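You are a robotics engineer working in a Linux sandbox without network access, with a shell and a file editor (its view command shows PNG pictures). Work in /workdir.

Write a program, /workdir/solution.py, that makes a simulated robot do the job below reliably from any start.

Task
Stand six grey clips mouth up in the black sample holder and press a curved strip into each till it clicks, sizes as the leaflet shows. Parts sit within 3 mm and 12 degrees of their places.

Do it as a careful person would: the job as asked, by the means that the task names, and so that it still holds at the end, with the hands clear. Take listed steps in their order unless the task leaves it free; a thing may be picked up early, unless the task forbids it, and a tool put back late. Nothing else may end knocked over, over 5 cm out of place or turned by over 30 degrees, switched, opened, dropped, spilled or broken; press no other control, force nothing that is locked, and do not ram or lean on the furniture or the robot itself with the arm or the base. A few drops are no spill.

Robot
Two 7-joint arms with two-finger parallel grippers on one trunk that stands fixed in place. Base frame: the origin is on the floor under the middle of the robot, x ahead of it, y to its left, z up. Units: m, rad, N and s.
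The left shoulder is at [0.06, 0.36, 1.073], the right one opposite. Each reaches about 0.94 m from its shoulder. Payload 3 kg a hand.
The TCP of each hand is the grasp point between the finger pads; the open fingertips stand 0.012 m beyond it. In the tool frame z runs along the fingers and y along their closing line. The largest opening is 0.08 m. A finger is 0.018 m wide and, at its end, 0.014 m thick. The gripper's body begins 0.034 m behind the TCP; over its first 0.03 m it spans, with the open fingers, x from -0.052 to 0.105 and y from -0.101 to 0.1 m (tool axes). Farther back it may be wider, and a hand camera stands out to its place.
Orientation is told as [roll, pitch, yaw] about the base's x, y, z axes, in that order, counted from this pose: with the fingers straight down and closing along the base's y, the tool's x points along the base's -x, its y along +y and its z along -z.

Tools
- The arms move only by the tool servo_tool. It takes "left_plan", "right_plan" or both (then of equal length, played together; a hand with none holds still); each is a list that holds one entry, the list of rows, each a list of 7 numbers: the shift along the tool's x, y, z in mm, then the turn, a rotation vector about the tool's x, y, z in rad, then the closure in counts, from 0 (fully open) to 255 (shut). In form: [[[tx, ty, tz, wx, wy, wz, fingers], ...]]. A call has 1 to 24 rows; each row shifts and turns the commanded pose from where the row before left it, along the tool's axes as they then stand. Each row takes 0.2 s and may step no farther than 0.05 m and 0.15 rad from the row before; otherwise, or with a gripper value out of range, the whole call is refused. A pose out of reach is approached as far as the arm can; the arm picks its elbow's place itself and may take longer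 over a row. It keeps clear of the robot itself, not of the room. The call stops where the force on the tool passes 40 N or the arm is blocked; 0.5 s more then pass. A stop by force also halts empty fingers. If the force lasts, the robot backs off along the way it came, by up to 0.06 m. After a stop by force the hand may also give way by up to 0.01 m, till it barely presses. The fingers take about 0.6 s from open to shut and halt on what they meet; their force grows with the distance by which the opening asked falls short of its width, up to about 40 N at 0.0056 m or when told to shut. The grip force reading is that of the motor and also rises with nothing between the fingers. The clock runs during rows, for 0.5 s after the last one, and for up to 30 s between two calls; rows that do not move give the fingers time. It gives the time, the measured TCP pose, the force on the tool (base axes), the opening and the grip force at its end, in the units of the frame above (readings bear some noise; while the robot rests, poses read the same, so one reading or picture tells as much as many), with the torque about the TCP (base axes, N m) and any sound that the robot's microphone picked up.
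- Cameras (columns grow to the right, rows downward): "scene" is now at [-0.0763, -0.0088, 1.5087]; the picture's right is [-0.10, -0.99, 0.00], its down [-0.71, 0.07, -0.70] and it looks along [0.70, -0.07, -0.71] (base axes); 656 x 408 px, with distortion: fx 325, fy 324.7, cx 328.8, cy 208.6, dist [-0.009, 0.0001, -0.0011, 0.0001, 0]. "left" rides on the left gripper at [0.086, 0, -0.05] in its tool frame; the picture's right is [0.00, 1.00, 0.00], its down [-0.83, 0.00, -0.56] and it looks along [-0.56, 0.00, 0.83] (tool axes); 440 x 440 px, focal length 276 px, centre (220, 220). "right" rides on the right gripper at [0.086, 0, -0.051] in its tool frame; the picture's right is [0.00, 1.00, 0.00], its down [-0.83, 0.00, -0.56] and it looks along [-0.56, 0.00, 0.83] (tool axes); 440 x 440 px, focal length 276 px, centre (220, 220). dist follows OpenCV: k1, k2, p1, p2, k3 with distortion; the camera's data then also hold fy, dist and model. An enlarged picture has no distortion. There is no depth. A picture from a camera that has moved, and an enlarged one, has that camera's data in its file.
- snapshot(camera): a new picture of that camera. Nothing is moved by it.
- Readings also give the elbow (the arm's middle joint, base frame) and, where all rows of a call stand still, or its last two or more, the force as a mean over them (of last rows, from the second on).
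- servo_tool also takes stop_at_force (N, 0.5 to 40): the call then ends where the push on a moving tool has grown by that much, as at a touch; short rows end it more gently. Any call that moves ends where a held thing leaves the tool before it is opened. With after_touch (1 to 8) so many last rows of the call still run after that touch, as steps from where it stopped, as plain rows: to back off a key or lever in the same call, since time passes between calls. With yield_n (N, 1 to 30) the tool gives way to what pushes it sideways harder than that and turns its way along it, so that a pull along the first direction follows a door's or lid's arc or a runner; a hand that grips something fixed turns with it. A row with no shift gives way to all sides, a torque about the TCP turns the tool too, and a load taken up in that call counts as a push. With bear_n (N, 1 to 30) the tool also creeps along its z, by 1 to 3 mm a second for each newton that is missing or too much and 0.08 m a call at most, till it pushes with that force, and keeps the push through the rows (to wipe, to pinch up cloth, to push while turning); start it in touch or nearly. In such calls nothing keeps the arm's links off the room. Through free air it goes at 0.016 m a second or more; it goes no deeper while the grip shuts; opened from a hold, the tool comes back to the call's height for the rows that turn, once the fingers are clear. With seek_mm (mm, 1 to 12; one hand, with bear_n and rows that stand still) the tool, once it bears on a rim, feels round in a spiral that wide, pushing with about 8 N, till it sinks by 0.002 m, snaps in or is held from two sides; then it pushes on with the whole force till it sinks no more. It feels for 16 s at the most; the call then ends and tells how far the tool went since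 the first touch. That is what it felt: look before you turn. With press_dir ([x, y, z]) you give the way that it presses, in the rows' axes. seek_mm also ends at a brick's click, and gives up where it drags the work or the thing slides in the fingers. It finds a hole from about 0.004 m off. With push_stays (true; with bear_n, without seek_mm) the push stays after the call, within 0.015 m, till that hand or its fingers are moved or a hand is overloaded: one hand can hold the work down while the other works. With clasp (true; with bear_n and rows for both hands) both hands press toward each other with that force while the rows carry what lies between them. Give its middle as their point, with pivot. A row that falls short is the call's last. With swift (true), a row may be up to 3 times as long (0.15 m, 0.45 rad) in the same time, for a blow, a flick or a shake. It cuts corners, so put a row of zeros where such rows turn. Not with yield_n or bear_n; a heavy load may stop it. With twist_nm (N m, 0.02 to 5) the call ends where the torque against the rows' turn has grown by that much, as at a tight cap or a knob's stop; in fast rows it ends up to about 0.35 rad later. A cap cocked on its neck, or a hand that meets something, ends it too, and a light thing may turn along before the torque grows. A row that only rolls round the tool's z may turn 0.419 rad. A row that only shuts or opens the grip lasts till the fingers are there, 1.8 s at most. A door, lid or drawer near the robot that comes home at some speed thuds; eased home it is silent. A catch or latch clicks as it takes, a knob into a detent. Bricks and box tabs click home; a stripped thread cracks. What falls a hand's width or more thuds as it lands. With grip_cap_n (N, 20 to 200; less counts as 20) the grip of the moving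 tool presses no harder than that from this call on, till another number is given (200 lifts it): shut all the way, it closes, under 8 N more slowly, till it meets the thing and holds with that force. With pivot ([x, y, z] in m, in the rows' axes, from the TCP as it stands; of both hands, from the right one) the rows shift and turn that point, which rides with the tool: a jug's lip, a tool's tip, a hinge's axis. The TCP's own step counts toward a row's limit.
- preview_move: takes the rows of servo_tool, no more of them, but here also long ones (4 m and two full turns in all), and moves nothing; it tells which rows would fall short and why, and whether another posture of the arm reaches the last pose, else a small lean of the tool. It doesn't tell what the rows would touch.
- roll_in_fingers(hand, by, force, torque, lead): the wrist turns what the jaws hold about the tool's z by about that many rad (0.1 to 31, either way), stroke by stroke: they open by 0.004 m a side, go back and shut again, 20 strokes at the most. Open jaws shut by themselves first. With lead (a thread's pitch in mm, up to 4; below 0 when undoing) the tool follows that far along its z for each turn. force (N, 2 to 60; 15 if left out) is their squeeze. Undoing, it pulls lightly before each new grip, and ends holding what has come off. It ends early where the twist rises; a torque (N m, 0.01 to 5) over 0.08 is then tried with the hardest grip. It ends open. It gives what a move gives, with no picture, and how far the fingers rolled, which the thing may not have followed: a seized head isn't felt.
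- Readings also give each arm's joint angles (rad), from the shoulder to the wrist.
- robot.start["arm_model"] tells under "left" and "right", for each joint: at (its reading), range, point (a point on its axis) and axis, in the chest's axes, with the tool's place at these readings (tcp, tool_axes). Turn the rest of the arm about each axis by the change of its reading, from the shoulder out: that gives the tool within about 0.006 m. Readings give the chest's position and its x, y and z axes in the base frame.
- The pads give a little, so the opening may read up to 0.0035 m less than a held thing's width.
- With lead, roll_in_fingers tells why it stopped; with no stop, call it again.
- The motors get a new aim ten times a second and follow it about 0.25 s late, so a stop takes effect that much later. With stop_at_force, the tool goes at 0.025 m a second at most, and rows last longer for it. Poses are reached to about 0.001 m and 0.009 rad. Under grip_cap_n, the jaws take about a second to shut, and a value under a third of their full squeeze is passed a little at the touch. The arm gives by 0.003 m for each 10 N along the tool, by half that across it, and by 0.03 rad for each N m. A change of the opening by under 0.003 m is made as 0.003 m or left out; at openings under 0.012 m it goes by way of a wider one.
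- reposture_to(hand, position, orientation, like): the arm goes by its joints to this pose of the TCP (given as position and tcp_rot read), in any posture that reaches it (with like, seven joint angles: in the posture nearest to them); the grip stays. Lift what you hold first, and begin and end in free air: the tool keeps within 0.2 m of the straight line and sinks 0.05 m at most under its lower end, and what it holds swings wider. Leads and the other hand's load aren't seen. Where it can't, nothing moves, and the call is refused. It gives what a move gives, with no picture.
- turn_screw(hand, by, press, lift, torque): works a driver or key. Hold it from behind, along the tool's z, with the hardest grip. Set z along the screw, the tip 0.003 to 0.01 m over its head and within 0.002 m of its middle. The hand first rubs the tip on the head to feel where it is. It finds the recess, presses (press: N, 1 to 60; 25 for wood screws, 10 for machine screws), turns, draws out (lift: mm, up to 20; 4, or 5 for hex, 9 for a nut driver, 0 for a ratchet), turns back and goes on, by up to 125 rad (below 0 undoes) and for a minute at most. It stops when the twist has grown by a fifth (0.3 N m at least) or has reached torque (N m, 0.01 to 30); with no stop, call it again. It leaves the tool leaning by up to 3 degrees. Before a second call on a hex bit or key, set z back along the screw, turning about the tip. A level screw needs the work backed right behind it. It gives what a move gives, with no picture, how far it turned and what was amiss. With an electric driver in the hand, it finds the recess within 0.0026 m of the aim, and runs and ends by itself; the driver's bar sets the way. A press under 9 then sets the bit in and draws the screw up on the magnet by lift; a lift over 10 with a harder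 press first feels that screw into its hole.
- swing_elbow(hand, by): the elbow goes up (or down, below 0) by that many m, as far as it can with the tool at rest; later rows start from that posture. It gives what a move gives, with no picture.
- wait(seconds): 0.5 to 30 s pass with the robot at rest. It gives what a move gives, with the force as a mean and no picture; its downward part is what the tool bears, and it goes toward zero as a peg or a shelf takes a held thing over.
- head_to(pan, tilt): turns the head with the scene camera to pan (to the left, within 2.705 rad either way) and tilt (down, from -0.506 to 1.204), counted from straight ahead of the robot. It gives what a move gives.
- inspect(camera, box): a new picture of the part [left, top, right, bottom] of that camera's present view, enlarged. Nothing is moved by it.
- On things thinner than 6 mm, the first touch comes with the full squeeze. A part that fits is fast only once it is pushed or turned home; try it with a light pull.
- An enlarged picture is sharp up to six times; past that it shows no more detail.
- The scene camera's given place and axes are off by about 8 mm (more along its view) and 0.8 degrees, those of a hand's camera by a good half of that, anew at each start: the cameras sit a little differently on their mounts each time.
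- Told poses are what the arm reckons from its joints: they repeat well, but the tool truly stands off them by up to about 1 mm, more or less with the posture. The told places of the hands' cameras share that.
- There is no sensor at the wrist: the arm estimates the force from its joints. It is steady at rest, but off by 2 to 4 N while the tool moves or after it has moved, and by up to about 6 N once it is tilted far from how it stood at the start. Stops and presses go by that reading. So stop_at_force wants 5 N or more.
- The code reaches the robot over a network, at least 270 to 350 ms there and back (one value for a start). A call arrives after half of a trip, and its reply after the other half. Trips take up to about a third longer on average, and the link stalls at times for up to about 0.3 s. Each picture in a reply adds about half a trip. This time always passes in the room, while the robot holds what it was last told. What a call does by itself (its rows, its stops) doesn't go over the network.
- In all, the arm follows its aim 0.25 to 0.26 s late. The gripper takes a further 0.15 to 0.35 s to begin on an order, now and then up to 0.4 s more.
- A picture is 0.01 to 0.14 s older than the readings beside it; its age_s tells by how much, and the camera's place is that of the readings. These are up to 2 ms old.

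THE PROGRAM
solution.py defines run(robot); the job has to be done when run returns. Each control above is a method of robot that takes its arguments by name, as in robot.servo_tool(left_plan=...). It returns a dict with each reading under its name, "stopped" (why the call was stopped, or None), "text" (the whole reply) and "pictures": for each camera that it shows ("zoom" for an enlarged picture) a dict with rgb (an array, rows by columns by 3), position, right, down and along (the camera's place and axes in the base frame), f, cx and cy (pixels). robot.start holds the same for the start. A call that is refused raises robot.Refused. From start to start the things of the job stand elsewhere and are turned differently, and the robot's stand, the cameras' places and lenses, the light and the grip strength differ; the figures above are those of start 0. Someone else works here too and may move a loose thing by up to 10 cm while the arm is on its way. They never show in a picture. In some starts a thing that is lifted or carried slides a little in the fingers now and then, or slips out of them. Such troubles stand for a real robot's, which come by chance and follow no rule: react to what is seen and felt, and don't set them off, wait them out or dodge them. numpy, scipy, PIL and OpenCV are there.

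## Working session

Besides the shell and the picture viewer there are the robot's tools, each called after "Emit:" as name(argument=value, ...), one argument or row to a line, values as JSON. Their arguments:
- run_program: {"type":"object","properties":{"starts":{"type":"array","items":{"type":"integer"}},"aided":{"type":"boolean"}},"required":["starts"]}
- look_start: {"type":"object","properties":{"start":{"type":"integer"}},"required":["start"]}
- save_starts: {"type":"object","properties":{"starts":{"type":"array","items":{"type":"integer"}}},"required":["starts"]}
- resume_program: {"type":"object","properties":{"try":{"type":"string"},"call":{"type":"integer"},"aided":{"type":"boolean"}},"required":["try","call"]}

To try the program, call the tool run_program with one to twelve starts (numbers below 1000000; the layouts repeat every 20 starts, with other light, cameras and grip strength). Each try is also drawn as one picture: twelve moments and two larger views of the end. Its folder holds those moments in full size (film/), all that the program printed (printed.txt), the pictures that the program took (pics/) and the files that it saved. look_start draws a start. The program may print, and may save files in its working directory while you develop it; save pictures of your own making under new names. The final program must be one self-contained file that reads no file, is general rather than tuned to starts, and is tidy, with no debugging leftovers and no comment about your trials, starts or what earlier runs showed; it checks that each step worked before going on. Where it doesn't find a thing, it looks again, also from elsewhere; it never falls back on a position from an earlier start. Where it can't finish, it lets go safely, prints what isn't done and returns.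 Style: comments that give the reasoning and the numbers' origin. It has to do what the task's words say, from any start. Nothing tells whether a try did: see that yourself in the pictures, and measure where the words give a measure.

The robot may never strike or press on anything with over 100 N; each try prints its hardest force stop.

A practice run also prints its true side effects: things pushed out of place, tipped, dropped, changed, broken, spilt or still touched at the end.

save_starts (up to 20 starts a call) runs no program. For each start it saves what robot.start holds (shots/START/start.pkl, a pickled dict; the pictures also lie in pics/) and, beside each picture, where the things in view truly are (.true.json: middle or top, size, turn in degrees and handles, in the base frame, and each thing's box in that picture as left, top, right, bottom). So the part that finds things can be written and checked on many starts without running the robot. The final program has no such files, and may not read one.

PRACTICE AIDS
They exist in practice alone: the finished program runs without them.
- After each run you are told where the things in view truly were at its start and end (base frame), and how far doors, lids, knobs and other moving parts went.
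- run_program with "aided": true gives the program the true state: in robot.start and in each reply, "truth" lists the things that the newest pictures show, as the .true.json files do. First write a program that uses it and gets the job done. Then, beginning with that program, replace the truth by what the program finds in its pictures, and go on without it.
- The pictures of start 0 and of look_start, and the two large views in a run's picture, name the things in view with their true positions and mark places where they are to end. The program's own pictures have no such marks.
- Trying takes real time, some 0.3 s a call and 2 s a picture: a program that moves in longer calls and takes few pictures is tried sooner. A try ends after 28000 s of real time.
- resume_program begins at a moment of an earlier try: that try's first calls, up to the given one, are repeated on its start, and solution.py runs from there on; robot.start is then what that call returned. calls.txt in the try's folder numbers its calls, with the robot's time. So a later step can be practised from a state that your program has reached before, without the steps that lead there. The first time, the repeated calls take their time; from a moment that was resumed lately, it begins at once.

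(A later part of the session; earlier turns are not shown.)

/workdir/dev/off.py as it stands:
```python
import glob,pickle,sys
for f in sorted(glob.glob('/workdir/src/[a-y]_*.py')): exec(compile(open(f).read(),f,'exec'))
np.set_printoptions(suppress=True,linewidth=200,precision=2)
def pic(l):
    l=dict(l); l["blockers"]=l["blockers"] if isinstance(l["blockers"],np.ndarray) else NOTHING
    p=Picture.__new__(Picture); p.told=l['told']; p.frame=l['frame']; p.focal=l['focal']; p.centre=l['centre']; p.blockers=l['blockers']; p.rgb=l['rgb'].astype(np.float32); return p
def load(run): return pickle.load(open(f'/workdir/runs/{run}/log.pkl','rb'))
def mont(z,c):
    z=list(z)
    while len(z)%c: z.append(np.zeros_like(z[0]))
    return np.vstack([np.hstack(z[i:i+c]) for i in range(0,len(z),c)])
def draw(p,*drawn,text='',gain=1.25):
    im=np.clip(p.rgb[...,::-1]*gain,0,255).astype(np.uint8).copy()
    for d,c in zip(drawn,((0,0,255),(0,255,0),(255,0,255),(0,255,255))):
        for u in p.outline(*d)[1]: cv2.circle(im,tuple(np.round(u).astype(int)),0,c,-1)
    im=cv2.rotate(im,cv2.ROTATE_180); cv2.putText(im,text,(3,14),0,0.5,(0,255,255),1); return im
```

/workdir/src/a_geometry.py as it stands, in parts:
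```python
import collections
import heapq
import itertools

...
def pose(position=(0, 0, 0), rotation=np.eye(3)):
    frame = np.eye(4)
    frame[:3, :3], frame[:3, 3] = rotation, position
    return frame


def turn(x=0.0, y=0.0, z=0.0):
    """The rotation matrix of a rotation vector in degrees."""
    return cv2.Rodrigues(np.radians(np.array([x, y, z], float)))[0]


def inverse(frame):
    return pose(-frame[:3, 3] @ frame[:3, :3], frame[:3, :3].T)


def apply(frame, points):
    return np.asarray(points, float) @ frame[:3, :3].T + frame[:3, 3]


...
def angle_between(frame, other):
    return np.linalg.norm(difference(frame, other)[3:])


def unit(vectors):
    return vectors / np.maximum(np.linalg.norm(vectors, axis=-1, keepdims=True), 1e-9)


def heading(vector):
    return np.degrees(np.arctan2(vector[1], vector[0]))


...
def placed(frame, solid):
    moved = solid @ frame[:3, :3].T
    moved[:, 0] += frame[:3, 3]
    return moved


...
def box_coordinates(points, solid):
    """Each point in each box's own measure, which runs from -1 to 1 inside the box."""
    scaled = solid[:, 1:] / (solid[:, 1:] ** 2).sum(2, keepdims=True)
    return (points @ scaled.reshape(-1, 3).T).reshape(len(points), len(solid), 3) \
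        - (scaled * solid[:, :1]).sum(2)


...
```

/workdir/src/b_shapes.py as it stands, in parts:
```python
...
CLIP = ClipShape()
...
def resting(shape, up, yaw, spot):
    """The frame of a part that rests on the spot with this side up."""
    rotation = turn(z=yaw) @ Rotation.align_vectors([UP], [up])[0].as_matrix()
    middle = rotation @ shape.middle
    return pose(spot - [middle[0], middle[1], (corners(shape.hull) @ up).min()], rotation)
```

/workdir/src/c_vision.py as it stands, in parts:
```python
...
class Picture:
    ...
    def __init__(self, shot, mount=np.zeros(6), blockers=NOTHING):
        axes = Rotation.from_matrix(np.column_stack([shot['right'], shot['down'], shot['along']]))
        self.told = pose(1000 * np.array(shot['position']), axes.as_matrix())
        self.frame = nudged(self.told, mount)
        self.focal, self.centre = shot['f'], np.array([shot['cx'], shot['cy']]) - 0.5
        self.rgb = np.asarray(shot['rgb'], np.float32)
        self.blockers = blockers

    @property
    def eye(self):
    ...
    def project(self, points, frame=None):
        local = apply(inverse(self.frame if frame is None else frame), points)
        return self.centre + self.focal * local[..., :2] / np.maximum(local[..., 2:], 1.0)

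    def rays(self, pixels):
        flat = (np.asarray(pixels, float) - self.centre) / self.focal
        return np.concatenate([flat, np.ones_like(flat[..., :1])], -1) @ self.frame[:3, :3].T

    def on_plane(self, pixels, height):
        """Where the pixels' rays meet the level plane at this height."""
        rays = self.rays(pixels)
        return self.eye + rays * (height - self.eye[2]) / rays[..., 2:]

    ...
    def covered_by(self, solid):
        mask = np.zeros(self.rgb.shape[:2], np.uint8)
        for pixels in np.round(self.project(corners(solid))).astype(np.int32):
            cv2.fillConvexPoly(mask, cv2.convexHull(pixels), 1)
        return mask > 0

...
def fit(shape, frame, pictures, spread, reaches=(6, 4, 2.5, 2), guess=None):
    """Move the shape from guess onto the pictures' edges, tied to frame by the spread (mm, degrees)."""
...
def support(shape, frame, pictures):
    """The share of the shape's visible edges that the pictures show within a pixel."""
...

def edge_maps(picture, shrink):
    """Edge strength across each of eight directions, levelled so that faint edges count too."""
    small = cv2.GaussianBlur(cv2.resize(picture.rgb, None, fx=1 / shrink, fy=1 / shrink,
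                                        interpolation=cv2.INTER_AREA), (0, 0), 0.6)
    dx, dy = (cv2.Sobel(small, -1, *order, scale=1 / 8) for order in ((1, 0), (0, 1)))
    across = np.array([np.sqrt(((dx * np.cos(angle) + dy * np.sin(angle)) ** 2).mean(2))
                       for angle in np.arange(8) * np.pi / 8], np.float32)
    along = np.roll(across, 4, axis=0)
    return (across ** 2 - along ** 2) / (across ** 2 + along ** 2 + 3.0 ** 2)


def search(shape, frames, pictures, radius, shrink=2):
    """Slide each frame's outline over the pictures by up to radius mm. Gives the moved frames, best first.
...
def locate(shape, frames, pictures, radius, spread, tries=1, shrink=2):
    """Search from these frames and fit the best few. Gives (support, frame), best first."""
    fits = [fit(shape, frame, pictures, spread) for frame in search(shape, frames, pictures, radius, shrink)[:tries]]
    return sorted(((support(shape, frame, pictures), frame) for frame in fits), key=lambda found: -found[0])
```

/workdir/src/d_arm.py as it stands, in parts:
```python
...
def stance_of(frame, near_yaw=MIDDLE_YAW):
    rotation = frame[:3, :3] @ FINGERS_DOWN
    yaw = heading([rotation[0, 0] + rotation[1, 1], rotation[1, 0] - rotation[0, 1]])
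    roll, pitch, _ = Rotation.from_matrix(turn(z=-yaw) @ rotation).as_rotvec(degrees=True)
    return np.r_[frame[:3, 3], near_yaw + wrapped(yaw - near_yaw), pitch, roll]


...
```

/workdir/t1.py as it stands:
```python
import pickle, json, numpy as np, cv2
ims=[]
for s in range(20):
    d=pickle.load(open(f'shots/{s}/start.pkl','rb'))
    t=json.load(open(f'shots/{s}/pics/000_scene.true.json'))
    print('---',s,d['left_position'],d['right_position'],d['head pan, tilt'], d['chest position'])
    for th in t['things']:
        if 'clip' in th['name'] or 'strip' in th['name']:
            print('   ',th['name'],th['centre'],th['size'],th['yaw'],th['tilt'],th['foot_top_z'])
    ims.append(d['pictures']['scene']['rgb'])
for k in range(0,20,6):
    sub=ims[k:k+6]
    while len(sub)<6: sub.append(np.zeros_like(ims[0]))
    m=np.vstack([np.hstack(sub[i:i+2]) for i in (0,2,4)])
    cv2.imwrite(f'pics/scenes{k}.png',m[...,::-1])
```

```bash
cd /workdir && cat runs/017_start0/out.txt | head -70; python3 - <<'E'
exec(open('dev/off.py').read())
L=[l for l in load('017_start0') if 'rgb' in l]
for i,l in enumerate(L[:62]): print(i,l['name'],round(l['t']),l['rgb'].shape,round(l['focal']),stance_of(l['tool']),l['text'])
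E
```

```text
   2.8 SETBACK the blue mat is not found
  13.5 find_bench -> [ 709.69 -199.97  747.59] yaw 0.05 lim [-157.36 -369.72  137.24  190.1 ] mount [-1.57 -4.12  4.37 -0.19  0.05 -0.06] (1.4s)
  18.8 post_watcher -> [585.7  136.9  965.9  -69.98 -32.2    0.1 ] q=0.87 [-0.09 -2.58 -1.01 -0.18  0.64  0.72] (0.3s)
  28.2 read_rack -> [('l', -109), ('s', -145), ('m', -181), ('l', -218), ('s', -254), ('s', -290)] (1.2s)
  35.2 grey_patches -> 8 (0.2s)
  68.0 examine -> [ 725.71 -233.61  744.59] => None q=0.32 rival=0.27 (12.4s)
 124.8 examine -> [576.11 -62.55 744.59] => None q=0.18 rival=0.17 (24.6s)
 172.8 examine -> [614.53 -58.42 744.59] => None q=0.25 rival=0.19 (14.4s)
 228.7 examine -> [597.09 -27.48 744.59] => None q=0.2 rival=0.19 (18.0s)
 242.5 examine -> [ 779.86 -181.61  744.59] => clip at [ 779.39 -182.98  746.54] up=[ 0. -0.  1.] yaw=174 q=0.33 rival=0.3 (3.4s)
 285.8 examine -> [ 770.74 -329.63  744.59] => None q=0.18 rival=0.17 (21.5s)
 285.8 SETBACK there is no free way for the hand
 299.9 read_rack -> [('l', -109), ('s', -145), ('m', -181), ('l', -218), ('s', -254), ('s', -290)] (0.0s)
 303.7 grey_patches -> 6 (0.2s)
 315.1 examine -> [ 726.11 -233.13  744.59] => None q=0.35 rival=0.24 (2.8s)
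 368.8 examine -> [576.04 -62.3  744.59] => None q=0.2 rival=0.16 (23.1s)
 413.5 examine -> [614.76 -58.43 744.59] => None q=0.22 rival=0.19 (13.6s)
 444.6 examine -> [596.47 -26.51 744.59] => None q=0.24 rival=0.23 (7.2s)
 492.6 examine -> [ 771.12 -329.58  744.59] => None q=0.19 rival=0.18 (25.6s)
 492.6 SETBACK there is no free way for the hand
 506.9 read_rack -> [('l', -109), ('s', -145), ('m', -181), ('l', -218), ('s', -254), ('s', -290)] (0.0s)
 509.6 grey_patches -> 5 (0.2s)
 542.7 examine -> [ 725.61 -233.13  744.59] => None q=0.4 rival=0.28 (13.1s)
 598.2 examine -> [614.43 -58.53 744.59] => None q=0.23 rival=0.2 (20.3s)
 652.0 examine -> [575.99 -62.37 744.59] => None q=0.18 rival=0.14 (18.6s)
 708.4 examine -> [597.48 -27.04 744.59] => None q=0.2 rival=0.19 (19.3s)
 722.7 examine -> [ 770.71 -329.51  744.59] => clip at [ 770.59 -329.41  744.88] up=[-0. -0.  1.] yaw=153 q=0.28 rival=0.27 (3.1s)
 722.7 SETBACK there is no free way for the hand
 732.4 read_rack -> [('l', -109), ('s', -145), ('m', -181), ('l', -218), ('s', -254), ('s', -290)] (0.0s)
 734.9 grey_patches -> 4 (0.2s)
 768.9 examine -> [ 725.72 -233.13  744.59] => None q=0.36 rival=0.31 (12.3s)
 814.0 examine -> [614.29 -58.56 744.59] => None q=0.27 rival=0.19 (12.8s)
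 859.0 examine -> [575.75 -62.26 744.59] => None q=0.18 rival=0.16 (13.1s)
 917.1 examine -> [597.3  -27.83 744.59] => None q=0.24 rival=0.2 (19.4s)
 929.3 SETBACK the right arm does not get to its place
 934.3 read_rack -> [('l', -109), ('s', -145), ('m', -181), ('l', -218), ('s', -254), ('s', -290)] (0.0s)
 937.5 grey_patches -> 6 (0.2s)
 979.4 examine -> [ 725.63 -233.45  744.59] => None q=0.41 rival=0.31 (17.3s)
 992.5 examine -> [614.33 -58.87 744.59] => clip at [616.29 -60.49 746.54] up=[ 0. -0.  1.] yaw=-36 q=0.26 rival=0.22 (2.7s)
1003.0 examine -> [575.8  -62.4  744.59] => clip at [578.04 -64.47 746.54] up=[-0. -0.  1.] yaw=137 q=0.24 rival=0.2 (3.0s)
1055.2 examine -> [597.51 -28.13 744.59] => None q=0.22 rival=0.2 (19.5s)
1078.8 examine -> [ 720.73 -325.54  744.59] => None q=0.27 rival=0.24 (7.2s)
1078.8 SETBACK there is no free way for the hand
1089.7 read_rack -> [('l', -109), ('s', -145), ('m', -181), ('l', -218), ('s', -254), ('s', -290)] (0.0s)
1092.1 grey_patches -> 4 (0.2s)
1124.5 examine -> [ 725.83 -233.24  744.59] => None q=0.28 rival=0.25 (12.2s)
1183.2 examine -> [597.44 -27.61 744.59] => None q=0.2 rival=0.2 (20.0s)
1196.6 examine -> [ 683.52 -123.06  744.59] => None q=0.3 rival=0.3 (3.3s)
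1196.6 SETBACK there is no free way for the hand
1206.5 read_rack -> [('l', -109), ('s', -145), ('m', -181), ('l', -218), ('s', -254), ('s', -290)] (0.0s)
1209.0 grey_patches -> 4 (0.2s)
1254.0 examine -> [ 725.71 -233.15  744.59] => medium strip at [ 719.98 -238.63  743.29] up=[0. 1. 0.] yaw=179 q=0.64 rival=0.29 (21.5s)
1268.2 examine -> [597.25 -27.51 744.59] => clip at [599.33 -29.32 746.54] up=[0. 0. 1.] yaw=-23 q=0.71 rival=0.52 (2.8s)
1278.9 examine -> [ 683.09 -126.1   744.59] => None q=0.34 rival=0.33 (3.1s)
1278.9 SETBACK there is no free way for the hand
1286.2 grey_patches -> 0 (0.2s)
1286.2 SETBACK there is no free way for the hand
1292.8 grey_patches -> 2 (0.2s)
1314.3 examine -> [683.26 -95.01 744.59] => None q=0.23 rival=0.21 (8.9s)
1335.6 examine -> [ 683.09 -106.49  744.59] => None q=0.26 rival=0.25 (7.7s)
1335.6 SETBACK there is no free way for the hand
1343.5 END
0 calibrate_camera 7 (440, 440, 3) 347 [ 633.7  -274.5  1076.9    -0.12    9.97    0.11]  0.91
1 read_bench 7 (440, 440, 3) 276 [ 633.7  -274.5  1076.9    -0.12    9.97    0.11]  0.79 0.92 0.65
2 refine_holder 11 (440, 440, 3) 547 [ 716.6  -134.7   855.1     0.1    15.13    0.11]  0.89 0.87 0.86
3 refine_holder 14 (440, 440, 3) 542 [ 716.   -261.2   853.6    30.39   15.01    0.28]  0.89 0.87 0.86
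4 post_watcher 19 (440, 440, 3) 934 [585.7  136.9  965.9  -69.98 -32.2    0.1 ]  0.88
5 post_watcher 19 (440, 440, 3) 1480 [585.7  136.9  965.9  -69.98 -32.2    0.1 ]  0.87
6 read_rack 22 (440, 440, 3) 1480 [ 759.1  -200.7   935.3    -0.11    0.      0.17]  0.83 0.77 0.89
7 read_rack 22 (440, 440, 3) 1480 [ 759.1  -200.7   935.3    -0.11    0.      0.17]  0.91 0.70 0.47
8 read_rack 22 (440, 440, 3) 1480 [ 759.1  -200.7   935.3    -0.11    0.      0.17]  0.75 0.90 0.61
9 read_rack 22 (440, 440, 3) 1480 [ 759.1  -200.7   935.3    -0.11    0.      0.17]  0.75 0.78 0.94
10 read_rack 22 (440, 440, 3) 1480 [ 759.1  -200.7   935.3    -0.11    0.      0.17]  0.91 0.68 0.43
11 read_rack 22 (440, 440, 3) 1480 [ 759.1  -200.7   935.3    -0.11    0.      0.17]  0.85 0.84 0.48
12 read_rack 28 (440, 440, 3) 1319 [ 769.   -165.7   934.5   -35.18    0.11    0.23]  0.83 0.77 0.89
13 read_rack 28 (440, 440, 3) 1379 [ 769.   -165.7   934.5   -35.18    0.11    0.23]  0.91 0.70 0.47
14 read_rack 28 (440, 440, 3) 1445 [ 769.   -165.7   934.5   -35.18    0.11    0.23]  0.75 0.90 0.61
15 read_rack 28 (440, 440, 3) 1517 [ 769.   -165.7   934.5   -35.18    0.11    0.23]  0.75 0.78 0.94
16 read_rack 28 (440, 440, 3) 1597 [ 769.   -165.7   934.5   -35.18    0.11    0.23]  0.91 0.68 0.43
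17 read_rack 28 (440, 440, 3) 1640 [ 769.   -165.7   934.5   -35.18    0.11    0.23]  0.85 0.84 0.48
18 survey 35 (440, 440, 3) 843 [ 674.2  -291.6  1055.3     0.06   14.78    0.39] 
19 survey 35 (440, 440, 3) 843 [ 674.2  -291.6  1055.3     0.06   14.78    0.39] 
20 survey 35 (440, 440, 3) 843 [ 674.2  -291.6  1055.3     0.06   14.78    0.39] 
21 survey 35 (440, 440, 3) 855 [ 674.2  -291.6  1055.3     0.06   14.78    0.39] 
22 survey 35 (440, 440, 3) 963 [ 674.2  -291.6  1055.3     0.06   14.78    0.39] 
23 survey 35 (440, 440, 3) 963 [ 674.2  -291.6  1055.3     0.06   14.78    0.39] 
24 survey 35 (440, 440, 3) 963 [ 674.2  -291.6  1055.3     0.06   14.78    0.39] 
25 survey 35 (440, 440, 3) 979 [ 674.2  -291.6  1055.3     0.06   14.78    0.39] 
26 examine 42 (440, 440, 3) 963 [ 710.4  -234.3   833.3    -0.01   -8.08   -0.11]  0.31 0.42 0.38 0.52 0.36 0.32
27 examine 46 (440, 440, 3) 948 [ 721.   -247.6   833.     70.18   -8.19   -0.17]  0.31 0.42 0.38 0.52 0.36 0.32
28 examine 55 (440, 440, 3) 948 [ 719.6  -219.5   832.3   -70.29   -7.91    0.17]  0.38 0.52 0.36 0.32
29 examine 68 (440, 440, 3) 963 [ 737.6  -242.2   833.2   140.2    -7.79    0.  ]  0.36 0.32
30 examine 79 (440, 440, 3) 948 [560.7  -63.4  824.4   -0.3   -8.19  -0.17]  0.59 0.23 0.47 0.23 0.43 0.19 0.47 0.18
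31 examine 83 (440, 440, 3) 948 [572.4  -76.9  824.7   70.24  -7.91  -0.  ]  0.59 0.23 0.47 0.23 0.43 0.19 0.47 0.18
32 examine 97 (440, 440, 3) 1145 [568.1  -42.8  850.1  -70.13  -0.06   0.17]  0.47 0.23 0.43 0.19 0.47 0.18
33 examine 113 (440, 440, 3) 948 [587.8  -70.3  824.3  139.91  -7.91  -0.11]  0.43 0.19 0.47 0.18
34 examine 125 (440, 440, 3) 948 [564.3  -71.3  824.    34.7   -8.08  -0.28]  0.47 0.18
35 examine 137 (440, 440, 3) 948 [599.8  -59.1  824.3   -0.24  -8.19  -0.17]  0.49 0.22 0.41 0.26 0.35 0.25
36 examine 141 (440, 440, 3) 948 [610.5  -72.5  824.3   70.27  -7.91  -0.4 ]  0.49 0.22 0.41 0.26 0.35 0.25
37 examine 155 (440, 440, 3) 963 [608.7  -43.4  824.3  -70.07  -8.19   0.06]  0.41 0.26 0.35 0.25
38 examine 173 (440, 440, 3) 948 [626.4  -66.4  824.1  139.92  -7.68  -0.  ]  0.35 0.25
39 examine 184 (440, 440, 3) 948 [581.9  -27.6  823.8   -0.41  -8.19  -0.17]  0.74 0.39 0.44 0.24 0.50 0.18 0.49 0.20
40 examine 188 (440, 440, 3) 948 [592.7  -41.5  823.6   70.17  -7.51  -0.23]  0.74 0.39 0.44 0.24 0.50 0.18 0.49 0.20
41 examine 201 (440, 440, 3) 1379 [590.8  -14.2  888.8  -70.22  11.69   0.28]  0.44 0.24 0.50 0.18 0.49 0.20
42 examine 219 (440, 440, 3) 948 [609.1  -34.7  823.6  139.69  -7.51   0.11]  0.50 0.18 0.49 0.20
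43 examine 229 (440, 440, 3) 948 [585.5  -35.3  823.5   34.36  -8.19  -0.28]  0.49 0.20
44 examine 238 (440, 440, 3) 963 [ 764.2  -182.8   825.2    -0.42   -8.14   -0.28]  0.67 0.33
45 examine 242 (440, 440, 3) 963 [ 774.6  -196.    825.     70.03   -7.91   -0.57]  0.67 0.33
46 examine 250 (440, 440, 3) 963 [ 754.   -329.9   825.7    -0.29   -8.37   -0.11]  0.68 0.33 0.45 0.19 0.44 0.21 0.50 0.18
47 examine 254 (440, 440, 3) 963 [ 764.3  -344.3   825.9    69.99   -8.02   -0.4 ]  0.68 0.33 0.45 0.19 0.44 0.21 0.50 0.18
48 examine 262 (440, 440, 3) 963 [ 762.7  -315.3   826.1   -70.68   -8.19    0.28]  0.45 0.19 0.44 0.21 0.50 0.18
49 examine 275 (440, 440, 3) 948 [ 780.6  -337.6   826.    139.82   -7.39    0.23]  0.44 0.21 0.50 0.18
50 examine 286 (440, 440, 3) 963 [ 756.6  -339.3   825.1    34.59   -7.91   -0.28]  0.50 0.18
51 survey 304 (440, 440, 3) 855 [ 673.7  -291.3  1054.8     0.05   14.78   -0.39] 
52 survey 304 (440, 440, 3) 843 [ 673.7  -291.3  1054.8     0.05   14.78   -0.39] 
53 survey 304 (440, 440, 3) 843 [ 673.7  -291.3  1054.8     0.05   14.78   -0.39] 
54 survey 304 (440, 440, 3) 843 [ 673.7  -291.3  1054.8     0.05   14.78   -0.39] 
55 survey 304 (440, 440, 3) 963 [ 673.7  -291.3  1054.8     0.05   14.78   -0.39] 
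56 survey 304 (440, 440, 3) 963 [ 673.7  -291.3  1054.8     0.05   14.78   -0.39] 
57 survey 304 (440, 440, 3) 963 [ 673.7  -291.3  1054.8     0.05   14.78   -0.39] 
58 survey 304 (440, 440, 3) 963 [ 673.7  -291.3  1054.8     0.05   14.78   -0.39] 
59 examine 311 (440, 440, 3) 948 [ 710.9  -235.3   831.9     0.11   -7.79   -0.11]  0.30 0.35
60 examine 315 (440, 440, 3) 963 [ 720.9  -248.6   831.9    70.29   -7.73   -0.23]  0.30 0.35
61 examine 322 (440, 440, 3) 948 [560.3  -64.7  823.4    0.    -8.02   0.  ]  0.54 0.22 0.49 0.22 0.42 0.21 0.49 0.20
```

View /workdir/start0/pics/000_scene.png

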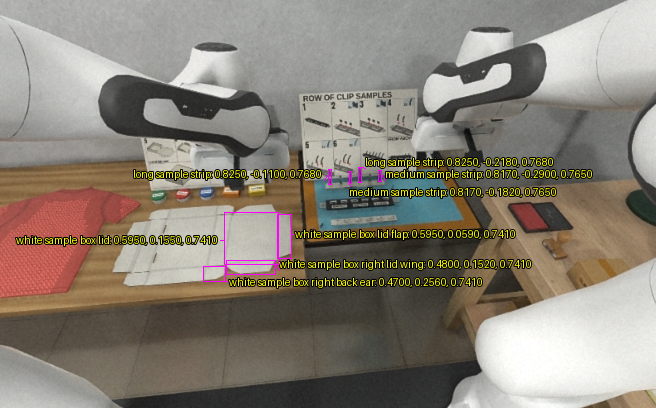

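```bash
cd /workdir && cat dev/t1.py; python3 - <<'E'
import json,glob
f=glob.glob('shots/0/pics/*true.json')+glob.glob('shots/0/*true.json')
print(f)
T=json.load(open(f[0])); T=T['things'] if isinstance(T,dict) else T
for t in T: 
    if 'clip' in t['name'] or 'holder' in t['name']: print(t)
E
ls runs/017_start0 | head -20; tail -30 runs/017_start0/printed.txt
```

```text
import json,glob
for s in range(20):
    T={}
    for f in glob.glob(f'shots/{s}/pics/*.true.json'):
        for t in json.load(open(f))['things']:
            T[(t['name'],tuple(t['centre']))]=t
    L=[t for t in T.values() if t['name']=='long sample strip']
    ox=round(L[0]['centre'][0]*1000-825) if L else None
    ys=sorted(round(t['centre'][1]*1000) for t in L)
    oy=ys[-1]+110 if len(ys)==2 else None
    print(s,ox,oy,end=': ')
    for t in T.values():
        if 'clip' in t['name']:
            c=t['centre']; print(f"({c[0]*1000-ox:.0f},{c[1]*1000-(oy or 0):.0f},{c[2]*1000:.0f} y{t['yaw']:.0f} t{t['tilt']})",end=' ')
    print()
['shots/0/pics/000_scene.true.json', 'shots/0/pics/000_right.true.json', 'shots/0/pics/000_left.true.json']
{'name': 'upright grey clip', 'centre': [0.615, -0.061, 0.747], 'size': [0.014, 0.004, 0.014], 'yaw': -35.0, 'tilt': 0, 'foot_top_z': [0.74, 0.754]}
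{'name': 'upright grey clip', 'centre': [0.778, -0.183, 0.747], 'size': [0.014, 0.004, 0.014], 'yaw': 175.0, 'tilt': 0, 'foot_top_z': [0.74, 0.754]}
{'name': 'upright grey clip', 'centre': [0.77, -0.33, 0.747], 'size': [0.014, 0.004, 0.014], 'yaw': 154.0, 'tilt': 0, 'foot_top_z': [0.74, 0.754]}
{'name': 'upright grey clip', 'centre': [0.723, -0.235, 0.755], 'size': [0.014, 0.004, 0.014], 'yaw': 146.0, 'tilt': 0, 'foot_top_z': [0.748, 0.762]}
{'name': 'upright grey clip', 'centre': [0.599, -0.03, 0.747], 'size': [0.014, 0.004, 0.014], 'yaw': -23.0, 'tilt': 0, 'foot_top_z': [0.74, 0.754]}
{'name': 'upright grey clip', 'centre': [0.577, -0.065, 0.747], 'size': [0.014, 0.004, 0.014], 'yaw': 138.0, 'tilt': 0, 'foot_top_z': [0.74, 0.754]}
calls.txt
film
film.png
log.pkl
out.txt
pics
printed.txt
solution.py
Stopped: there is no free way for the hand
Not done: the clip at place 1 from the left.
Not done: the clip at place 2 from the left.
Not done: the clip at place 3 from the left.
Not done: the clip at place 4 from the left.
Not done: the clip at place 5 from the left.
Not done: the clip at place 6 from the left.
Not done: the short strip at place 1 from the left.
Not done: the short strip at place 2 from the left.
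Not done: the medium strip at place 3 from the left.
Not done: the medium strip at place 4 from the left.
Not done: the long strip at place 5 from the left.
Not done: the long strip at place 6 from the left.
```

```bash
cd /workdir && cat > dev/v7.py <<'E'
exec(open('dev/off.py').read())
L=[l for l in load('017_start0') if 'rgb' in l]
clips=[(615,-61,740,-35),(778,-183,740,175),(770,-330,740,154),(723,-235,748,146),(599,-30,740,-23),(577,-65,740,138)]
ims=[]
for i in range(26,51):
    p=pic(L[i]); c=p.on_plane([220,220],746)
    x,y,z,yaw=min(clips,key=lambda k:np.hypot(k[0]-c[0],k[1]-c[1]))
    out=[]
    for dy in (0,180):
        f0=pose([x,y,z],turn(z=yaw+dy))
        q,f=locate(CLIP,[f0@pose(rotation=turn(z=a)) for a in (-4,0,4)],[p],5,[3,3,0.01,.01,.01,3],tries=2,shrink=1)[0]
        out.append((q,f))
    q,f=out[0]
    sh=(p.project(apply(f,CLIP.middle))-p.project(np.array([x,y,z+7.])))*np.linalg.norm(p.eye-f[:3,3])/p.focal
    print(i,'yaw',round(stance_of(L[i]['tool'])[3]),'q %.2f other %.2f'%(q,out[1][0]),f[:3,3]-[x,y,z],round(heading(f[:3,0])),'img shift mm',sh)
    ims.append(cv2.resize(draw(p,(CLIP,f),text=f'{i} {q:.2f}')[130:310,130:310],(360,360),interpolation=cv2.INTER_CUBIC))
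cv2.imwrite('pics/m.png',mont(ims[:15],5))
E
python3 dev/v7.py
```

```text
26 yaw 0 q 0.76 other 0.59 [-1.37  0.19 -0.  ] 147 img shift mm [ 0.2  -1.06]
27 yaw 70 q 0.81 other 0.61 [ 0.63 -0.29 -0.  ] 146 img shift mm [-0.71 -0.09]
28 yaw -70 q 0.90 other 0.68 [-1.48  2.08 -0.  ] 146 img shift mm [-0.72 -1.84]
29 yaw 140 q 0.84 other 0.77 [ 1.58  0.51 -0.  ] 146 img shift mm [-1.43 -0.7 ]
30 yaw 0 q 0.87 other 0.66 [-0.47  0.32 -0.  ] 138 img shift mm [ 0.32 -0.38]
31 yaw 70 q 0.87 other 0.65 [ 0.92  0.11 -0.  ] 138 img shift mm [-0.85  0.27]
32 yaw -70 q 0.86 other 0.65 [-0.53  2.08 -0.  ] 138 img shift mm [ 0.22 -1.79]
33 yaw 140 q 0.86 other 0.79 [ 1.98  1.41 -0.  ] 138 img shift mm [-2.42 -0.5 ]
34 yaw 35 q 0.82 other 0.62 [-0.06  0.37 -0.  ] 138 img shift mm [0.35 0.09]
35 yaw 0 q 0.89 other 0.67 [-1.35  0.34 -0.  ] -35 img shift mm [ 0.34 -1.03]
36 yaw 70 q 0.75 other 0.52 [ 1.02  0.06 -0.  ] -35 img shift mm [-0.97  0.26]
37 yaw -70 q 0.88 other 0.70 [-1.18  2.2  -0.  ] -35 img shift mm [-0.36 -1.82]
38 yaw 140 q 0.91 other 0.87 [ 2.    1.25 -0.  ] -35 img shift mm [-2.31 -0.59]
39 yaw 0 q 0.84 other 0.64 [-1.49  0.46 -0.  ] -23 img shift mm [ 0.46 -1.12]
40 yaw 70 q 0.84 other 0.48 [ 0.16  0.24 -0.  ] -23 img shift mm [-0.07  0.17]
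41 yaw -70 q 0.84 other 0.67 [-1.04  2.05 -0.  ] -23 img shift mm [-0.28 -2.15]
42 yaw 140 q 0.87 other 0.71 [ 1.16  1.18 -0.  ] -23 img shift mm [-1.7  -0.13]
43 yaw 34 q 0.85 other 0.62 [-0.71  0.16 -0.  ] -22 img shift mm [ 0.55 -0.4 ]
44 yaw 0 q 0.79 other 0.73 [-0.72 -0.01 -0.  ] 175 img shift mm [-0.01 -0.57]
45 yaw 70 q 0.85 other 0.63 [ 1.3  -0.21 -0.  ] 175 img shift mm [-1.34  0.14]
46 yaw 0 q 0.80 other 0.62 [-1.36  0.5  -0.  ] 154 img shift mm [ 0.53 -1.03]
47 yaw 70 q 0.83 other 0.46 [ 0.24 -0.07 -0.01] 154 img shift mm [-0.26 -0.02]
48 yaw -71 q 0.91 other 0.65 [-1.46  2.68 -0.  ] 153 img shift mm [-0.45 -2.24]
49 yaw 140 q 0.85 other 0.74 [ 1.45  0.88 -0.  ] 153 img shift mm [-1.66 -0.44]
50 yaw 35 q 0.88 other 0.68 [-0.52  0.34 -0.  ] 154 img shift mm [ 0.6  -0.21]
```

```bash
cd /workdir && python3 dev/t1.py | grep -E '^(2|4|6|9|14|15|18|19) ' ; python3 - <<'E'
import re
p='src/c_vision.py'; s=open(p).read()
s=s.replace("""        self.blockers = blockers

    @property""","""        self.blockers, self.maps = blockers, {}

    @property""")
s=s.replace("""def edge_maps(picture, shrink):
    \"\"\"Edge strength across each of eight directions, levelled so that faint edges count too.\"\"\"
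    small = cv2.GaussianBlur(cv2.resize(picture.rgb, None, fx=1 / shrink, fy=1 / shrink,
                                        interpolation=cv2.INTER_AREA), (0, 0), 0.6)
    dx, dy = (cv2.Sobel(small, -1, *order, scale=1 / 8) for order in ((1, 0), (0, 1)))
    across = np.array([np.sqrt(((dx * np.cos(angle) + dy * np.sin(angle)) ** 2).mean(2))
                       for angle in np.arange(8) * np.pi / 8], np.float32)
    along = np.roll(across, 4, axis=0)
    return (across ** 2 - along ** 2) / (across ** 2 + along ** 2 + 3.0 ** 2)
""","""def edge_maps(picture, shrink):
    \"\"\"Edge strength across each of eight directions, levelled so that faint edges count too.\"\"\"
    if shrink not in picture.maps:
        small = cv2.GaussianBlur(cv2.resize(picture.rgb, None, fx=1 / shrink, fy=1 / shrink,
                                            interpolation=cv2.INTER_AREA), (0, 0), 0.6)
        dx, dy = (cv2.Sobel(small, -1, *order, scale=1 / 8) for order in ((1, 0), (0, 1)))
        across = np.array([np.sqrt(((dx * np.cos(angle) + dy * np.sin(angle)) ** 2).mean(2))
                           for angle in np.arange(8) * np.pi / 8], np.float32)
        along = np.roll(across, 4, axis=0)
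        picture.maps[shrink] = (across ** 2 - along ** 2) / (across ** 2 + along ** 2 + 3.0 ** 2)
    return picture.maps[shrink]
""")
s=s.rstrip('\n')+'''


def tied(picture, shape, frame, radius=3):
    """A copy of the picture, its camera shifted sideways so that it shows the shape at this frame."""
    seen = fit(shape, search(shape, [frame], [picture], radius)[0], [picture], [1, 1, 1, 0.01, 0.01, 0.01], (3, 2))
    sight = unit(apply(frame, shape.middle) - picture.eye)
    shift = (frame - seen)[:3, 3]
    view = copy.copy(picture)
    view.frame = pose(shift - sight * (shift @ sight)) @ picture.frame
    return view


def recognise(shape, frames, pictures, radius, slack, tries=1):
    """Like locate, for pictures from several stances, which the arm's error sets a mm or two apart.

    So each picture is tied to the shape, and only the turn (of about slack degrees) has to suit them all.
    """
    found = []
    for frame in search(shape, frames, pictures, radius, shrink=3)[:tries]:
        for _ in range(2):
            views = [tied(picture, shape, frame) for picture in pictures]
            frame = fit(shape, frame, views, [1, 1, 1, slack, slack, slack], (4, 2.5, 2))
        found.append((support(shape, frame, views), frame))
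    return sorted(found, key=lambda result: -result[0])


'''
open(p,'w').write(s)
p='src/a_geometry.py'; s=open(p).read()
s=s.replace("import collections\n","import collections\nimport copy\n")
open(p,'w').write(s)
p='dev/off.py'; s=open(p).read()
s=s.replace("p.told=l['told'];","p.maps={}; p.told=l['told'];")
open(p,'w').write(s)
E
cat > dev/v8.py <<'E'
exec(open('dev/off.py').read())
import time
L=[l for l in load('017_start0') if 'rgb' in l]
groups=[]
for i,l in enumerate(L):
    if l['name']=='examine':
        if abs(stance_of(l['tool'])[3])<5 or not groups or L[i-1]['name']!='examine': groups.append([])
        groups[-1].append(i)
for g in groups[:14]+groups[-8:]:
  for n in (2,3):
    P=[pic(L[i]) for i in g[:n]]; c=P[0].on_plane([220,220],746)
    z=747.6 if abs(c[0]-715)<25 else 739.6
    c=P[0].on_plane([220,220],z+5); spot=np.r_[c[:2],z]
    t=time.time()
    guesses=[resting(CLIP,up,a,spot) for _,up in CLIP.rests for a in range(0,360,10)]
    r=recognise(CLIP,guesses,P,10,8,10)
    q,f=r[0]; rival=max([(v,round(angle_between(f,h))) for v,h in r if angle_between(f,h)>30],default=(0,0))
    print(g[0],len(P),'q %.2f rival %.2f %d'%(q,*rival),apply(f,CLIP.middle),f[2,:3],round(heading(f[:3,0])),'%.1fs'%(time.time()-t))
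E
python3 dev/v8.py
```

```text
2 -50 50: (629,-31,747 y180 t0) (625,-367,747 y-142 t0) (761,-421,747 y24 t0) (741,-107,742 y-90 t90) (741,-189,742 y74 t90) (764,-210,747 y38 t0) 
4 -100 100: (569,-45,747 y71 t0) (757,-92,747 y92 t0) (568,-244,747 y-61 t0) (694,-422,747 y-75 t0) (755,-359,747 y-169 t0) (723,-78,748 y27 t74) 
6 -150 50: (734,-409,747 y78 t0) (739,-239,742 y-104 t90) (765,-163,747 y-50 t0) (758,-326,747 y-39 t0) (578,-252,747 y-51 t0) (656,-249,747 y69 t0) 
9 -50 50: (774,-73,747 y-109 t0) (735,-199,747 y108 t0) (730,-17,747 y53 t0) (599,-281,742 y99 t90) (662,-241,747 y-165 t0) (779,-259,747 y-161 t0) 
14 -50 100: (650,-205,742 y87 t90) (626,-45,747 y-13 t0) (602,-408,747 y49 t0) (583,-191,747 y17 t0) (760,-16,747 y-95 t0) (651,-339,747 y132 t0) 
15 -50 50: (729,-73,744 y-163 t86) (701,-236,755 y-44 t0) (627,-47,747 y-40 t0) (676,-462,747 y-180 t0) (664,-325,747 y-41 t0) (775,-58,747 y-157 t0) 
18 -150 100: (725,-114,755 y-55 t0) (740,-233,742 y104 t90) (767,-353,747 y114 t0) (648,-299,747 y-68 t0) (613,-374,747 y5 t0) (692,-104,755 y29 t0) 
19 -100 100: (712,-324,750 y-42 t91) (722,-423,747 y-67 t0) (751,-110,747 y-139 t0) (677,-32,747 y28 t0) (670,-310,742 y94 t90) (625,-351,747 y-60 t0) 
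26 2 q 0.78 rival 0.69 180 [ 723.45 -234.84  754.05] [-0. -0.  1.] 146 4.0s
26 3 q 0.83 rival 0.75 180 [ 722.96 -234.53  753.66] [-0.  0.  1.] 146 5.2s
30 2 q 0.89 rival 0.73 180 [578.   -64.04 745.59] [-0. -0.  1.] 138 2.8s
30 3 q 0.88 rival 0.75 180 [577.4  -64.18 745.67] [-0. -0.  1.] 138 4.0s
35 2 q 0.81 rival 0.77 180 [615.24 -60.75 746.53] [0. 0. 1.] -35 2.9s
35 3 q 0.84 rival 0.78 180 [614.95 -60.37 745.85] [0. 0. 1.] -35 4.7s
39 2 q 0.85 rival 0.82 180 [599.04 -29.58 746.12] [0. 0. 1.] -23 2.8s
39 3 q 0.84 rival 0.80 180 [598.75 -29.22 745.8 ] [0. 0. 1.] -23 4.5s
44 2 q 0.83 rival 0.74 180 [ 779.45 -182.7   745.42] [-0. -0.  1.] 175 3.9s
44 2 q 0.83 rival 0.74 180 [ 779.45 -182.7   745.42] [-0. -0.  1.] 175 3.5s
46 2 q 0.82 rival 0.75 180 [ 770.18 -329.5   745.99] [0. 0. 1.] 154 3.1s
46 3 q 0.86 rival 0.78 180 [ 769.89 -329.16  745.5 ] [0. 0. 1.] 154 4.8s
59 2 q 0.80 rival 0.66 180 [ 723.55 -234.66  754.07] [-0. -0.  1.] 146 3.0s
59 2 q 0.80 rival 0.66 180 [ 723.55 -234.66  754.07] [-0. -0.  1.] 146 3.0s
61 2 q 0.87 rival 0.72 180 [578.16 -64.08 746.19] [-0. -0.  1.] 138 3.6s
61 3 q 0.86 rival 0.75 180 [577.45 -64.06 746.23] [ 0. -0.  1.] 138 5.5s
66 2 q 0.80 rival 0.76 180 [615.69 -60.67 745.83] [ 0. -0.  1.] -36 3.6s
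66 3 q 0.83 rival 0.76 180 [615.31 -60.21 745.64] [-0.  0.  1.] -35 5.7s
70 2 q 0.84 rival 0.80 180 [599.39 -29.52 746.1 ] [0. 0. 1.] -23 3.8s
70 3 q 0.85 rival 0.81 180 [598.93 -29.   745.75] [0. 0. 1.] -23 4.9s
73 2 q 0.82 rival 0.73 180 [ 770.56 -329.31  746.03] [ 0. -0.  1.] 154 3.3s
73 3 q 0.85 rival 0.75 180 [ 769.94 -328.94  745.54] [0. 0. 1.] 154 5.8s
86 2 q 0.79 rival 0.64 180 [ 723.67 -234.46  754.17] [-0. -0.  1.] 146 3.7s
86 3 q 0.82 rival 0.72 180 [ 722.99 -234.49  753.99] [-0. -0.  1.] 146 4.2s
90 2 q 0.83 rival 0.79 180 [615.75 -60.56 745.87] [0. 0. 1.] -35 2.6s
90 3 q 0.84 rival 0.79 180 [615.17 -60.46 745.75] [-0.  0.  1.] -35 4.1s
95 2 q 0.87 rival 0.71 180 [578.09 -64.21 746.08] [-0. -0.  1.] 138 2.6s
95 3 q 0.86 rival 0.74 180 [577.5  -64.13 746.05] [ 0. -0.  1.] 138 4.3s
165 2 q 0.80 rival 0.66 180 [ 723.52 -234.54  753.88] [-0. -0.  1.] 146 2.7s
165 3 q 0.82 rival 0.73 180 [ 722.83 -234.51  753.9 ] [-0.  0.  1.] 147 4.0s
169 2 q 0.88 rival 0.84 180 [599.   -29.45 746.55] [0. 0. 1.] -23 2.8s
169 3 q 0.86 rival 0.83 180 [598.74 -28.88 746.08] [-0.  0.  1.] -23 4.0s
174 2 q 0.43 rival 0.35 178 [ 691.39 -115.76  749.17] [1.   0.03 0.01] -167 2.3s
174 2 q 0.43 rival 0.35 178 [ 691.39 -115.76  749.17] [1.   0.03 0.01] -167 2.2s
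184 2 q 0.80 rival 0.71 180 [ 723.73 -234.65  753.65] [-0. -0.  1.] 146 2.7s
184 3 q 0.83 rival 0.77 180 [ 722.99 -234.59  753.74] [-0.  0.  1.] 146 4.6s
189 2 q 0.87 rival 0.80 180 [599.08 -29.31 745.78] [0. 0. 1.] -23 2.9s
189 2 q 0.87 rival 0.80 180 [599.08 -29.31 745.78] [0. 0. 1.] -23 3.0s
191 2 q 0.22 rival 0.19 180 [ 698.91 -129.15  747.07] [0.01 1.   0.  ] -80 1.8s
191 2 q 0.22 rival 0.19 180 [ 698.91 -129.15  747.07] [0.01 1.   0.  ] -80 1.9s
209 2 q 0.97 rival 0.97 180 [705.18 -91.   725.33] [ 0.03 -0.99 -0.13] -173 2.4s
209 3 q 0.48 rival 0.48 180 [697.97 -94.67 733.74] [-0.07 -0.99 -0.11] -168 3.2s
212 2 q 0.36 rival 0.33 179 [ 692.76 -115.06  748.32] [1.   0.05 0.04] -139 2.3s
212 3 q 0.50 rival 0.48 98 [ 697.22 -113.04  744.43] [ 0.99  0.13 -0.01] 174 3.7s
```

```bash
cd /workdir && cat > dev/v9.py <<'E'
exec(open('dev/off.py').read())
import time
L=[l for l in load('017_start0') if 'rgb' in l]
clips=[(615,-61,740,-35),(778,-183,740,175),(770,-330,740,154),(723,-235,748,146),(599,-30,740,-23),(577,-65,740,138)]
def facets(shape,frame,p,pixels):
    eye=apply(inverse(frame),p.eye); far=apply(inverse(frame),p.eye+p.rays(pixels))
    s=box_coordinates(eye[None],shape.solid); way=box_coordinates(far,shape.solid)-s
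    c,h=-s/way,abs(1/way)
    enter=(c-h).max(2); hit=enter<(c+h).min(2)
    first=np.where(hit,enter,np.inf).argmin(1)
    return np.where(hit.any(1),(c-h).argmax(2)[np.arange(len(first)),first],3)
ims=[]
for i in range(26,51):
    p=pic(L[i]); c=p.on_plane([220,220],746)
    x,y,z,yaw=min(clips,key=lambda k:np.hypot(k[0]-c[0],k[1]-c[1]))
    out=[];row=[]
    for dy in (0,180):
        f0=pose([x,y,z],turn(z=yaw+dy))
        q,f=recognise(CLIP,[f0],[p],4,1)[0]
        v=tied(p,CLIP,f)
        pix=np.argwhere(v.covered_by(placed(f,CLIP.hull)))[:,::-1]
        lab=facets(CLIP,f,v,pix); col=np.log(p.rgb[pix[:,1],pix[:,0]]+4)
        res=col.copy(); im=p.rgb.copy()
        for k in range(4):
            if (lab==k).any(): m=np.median(col[lab==k],0); res[lab==k]-=m; im[pix[lab==k][:,1],pix[lab==k][:,0]]=np.exp(m)-4
        out.append((q,abs(res).mean()/abs(col-np.median(col,0)).mean()))
        row.append(im)
    print(i,'q %.2f res %.2f | flipped q %.2f res %.2f'%(*out[0],*out[1]))
    for im in (p.rgb,*row): ims.append(cv2.resize(cv2.rotate(np.clip(im[...,::-1]*1.4,0,255).astype(np.uint8),cv2.ROTATE_180)[140:300,140:300],(240,240),interpolation=cv2.INTER_CUBIC))
cv2.imwrite('pics/m.png',mont(ims[:6]+ims[27:33]+ims[39:45]+ims[54:60],6))
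E
python3 dev/v9.py
```

```text
26 q 0.76 res 0.79 | flipped q 0.58 res 0.83
27 q 0.81 res 0.90 | flipped q 0.45 res 0.95
28 q 0.90 res 0.68 | flipped q 0.66 res 0.92
29 q 0.85 res 0.54 | flipped q 0.79 res 0.66
30 q 0.89 res 0.85 | flipped q 0.67 res 0.88
31 q 0.88 res 0.80 | flipped q 0.48 res 0.76
32 q 0.87 res 0.59 | flipped q 0.66 res 0.81
33 q 0.86 res 0.45 | flipped q 0.80 res 0.56
34 q 0.84 res 0.90 | flipped q 0.63 res 0.90
35 q 0.89 res 0.55 | flipped q 0.67 res 0.81
36 q 0.75 res 0.61 | flipped q 0.35 res 0.95
37 q 0.89 res 0.85 | flipped q 0.72 res 0.83
38 q 0.90 res 0.52 | flipped q 0.88 res 0.61
39 q 0.85 res 0.56 | flipped q 0.64 res 0.79
40 q 0.85 res 0.54 | flipped q 0.58 res 0.88
41 q 0.84 res 0.72 | flipped q 0.67 res 0.80
42 q 0.86 res 0.43 | flipped q 0.71 res 0.62
43 q 0.87 res 0.59 | flipped q 0.63 res 0.90
44 q 0.79 res 0.71 | flipped q 0.74 res 0.81
45 q 0.87 res 0.77 | flipped q 0.44 res 0.70
46 q 0.80 res 0.81 | flipped q 0.63 res 0.82
47 q 0.86 res 0.74 | flipped q 0.49 res 0.64
48 q 0.92 res 0.63 | flipped q 0.66 res 0.87
49 q 0.85 res 0.45 | flipped q 0.75 res 0.56
50 q 0.89 res 0.84 | flipped q 0.69 res 0.69
```

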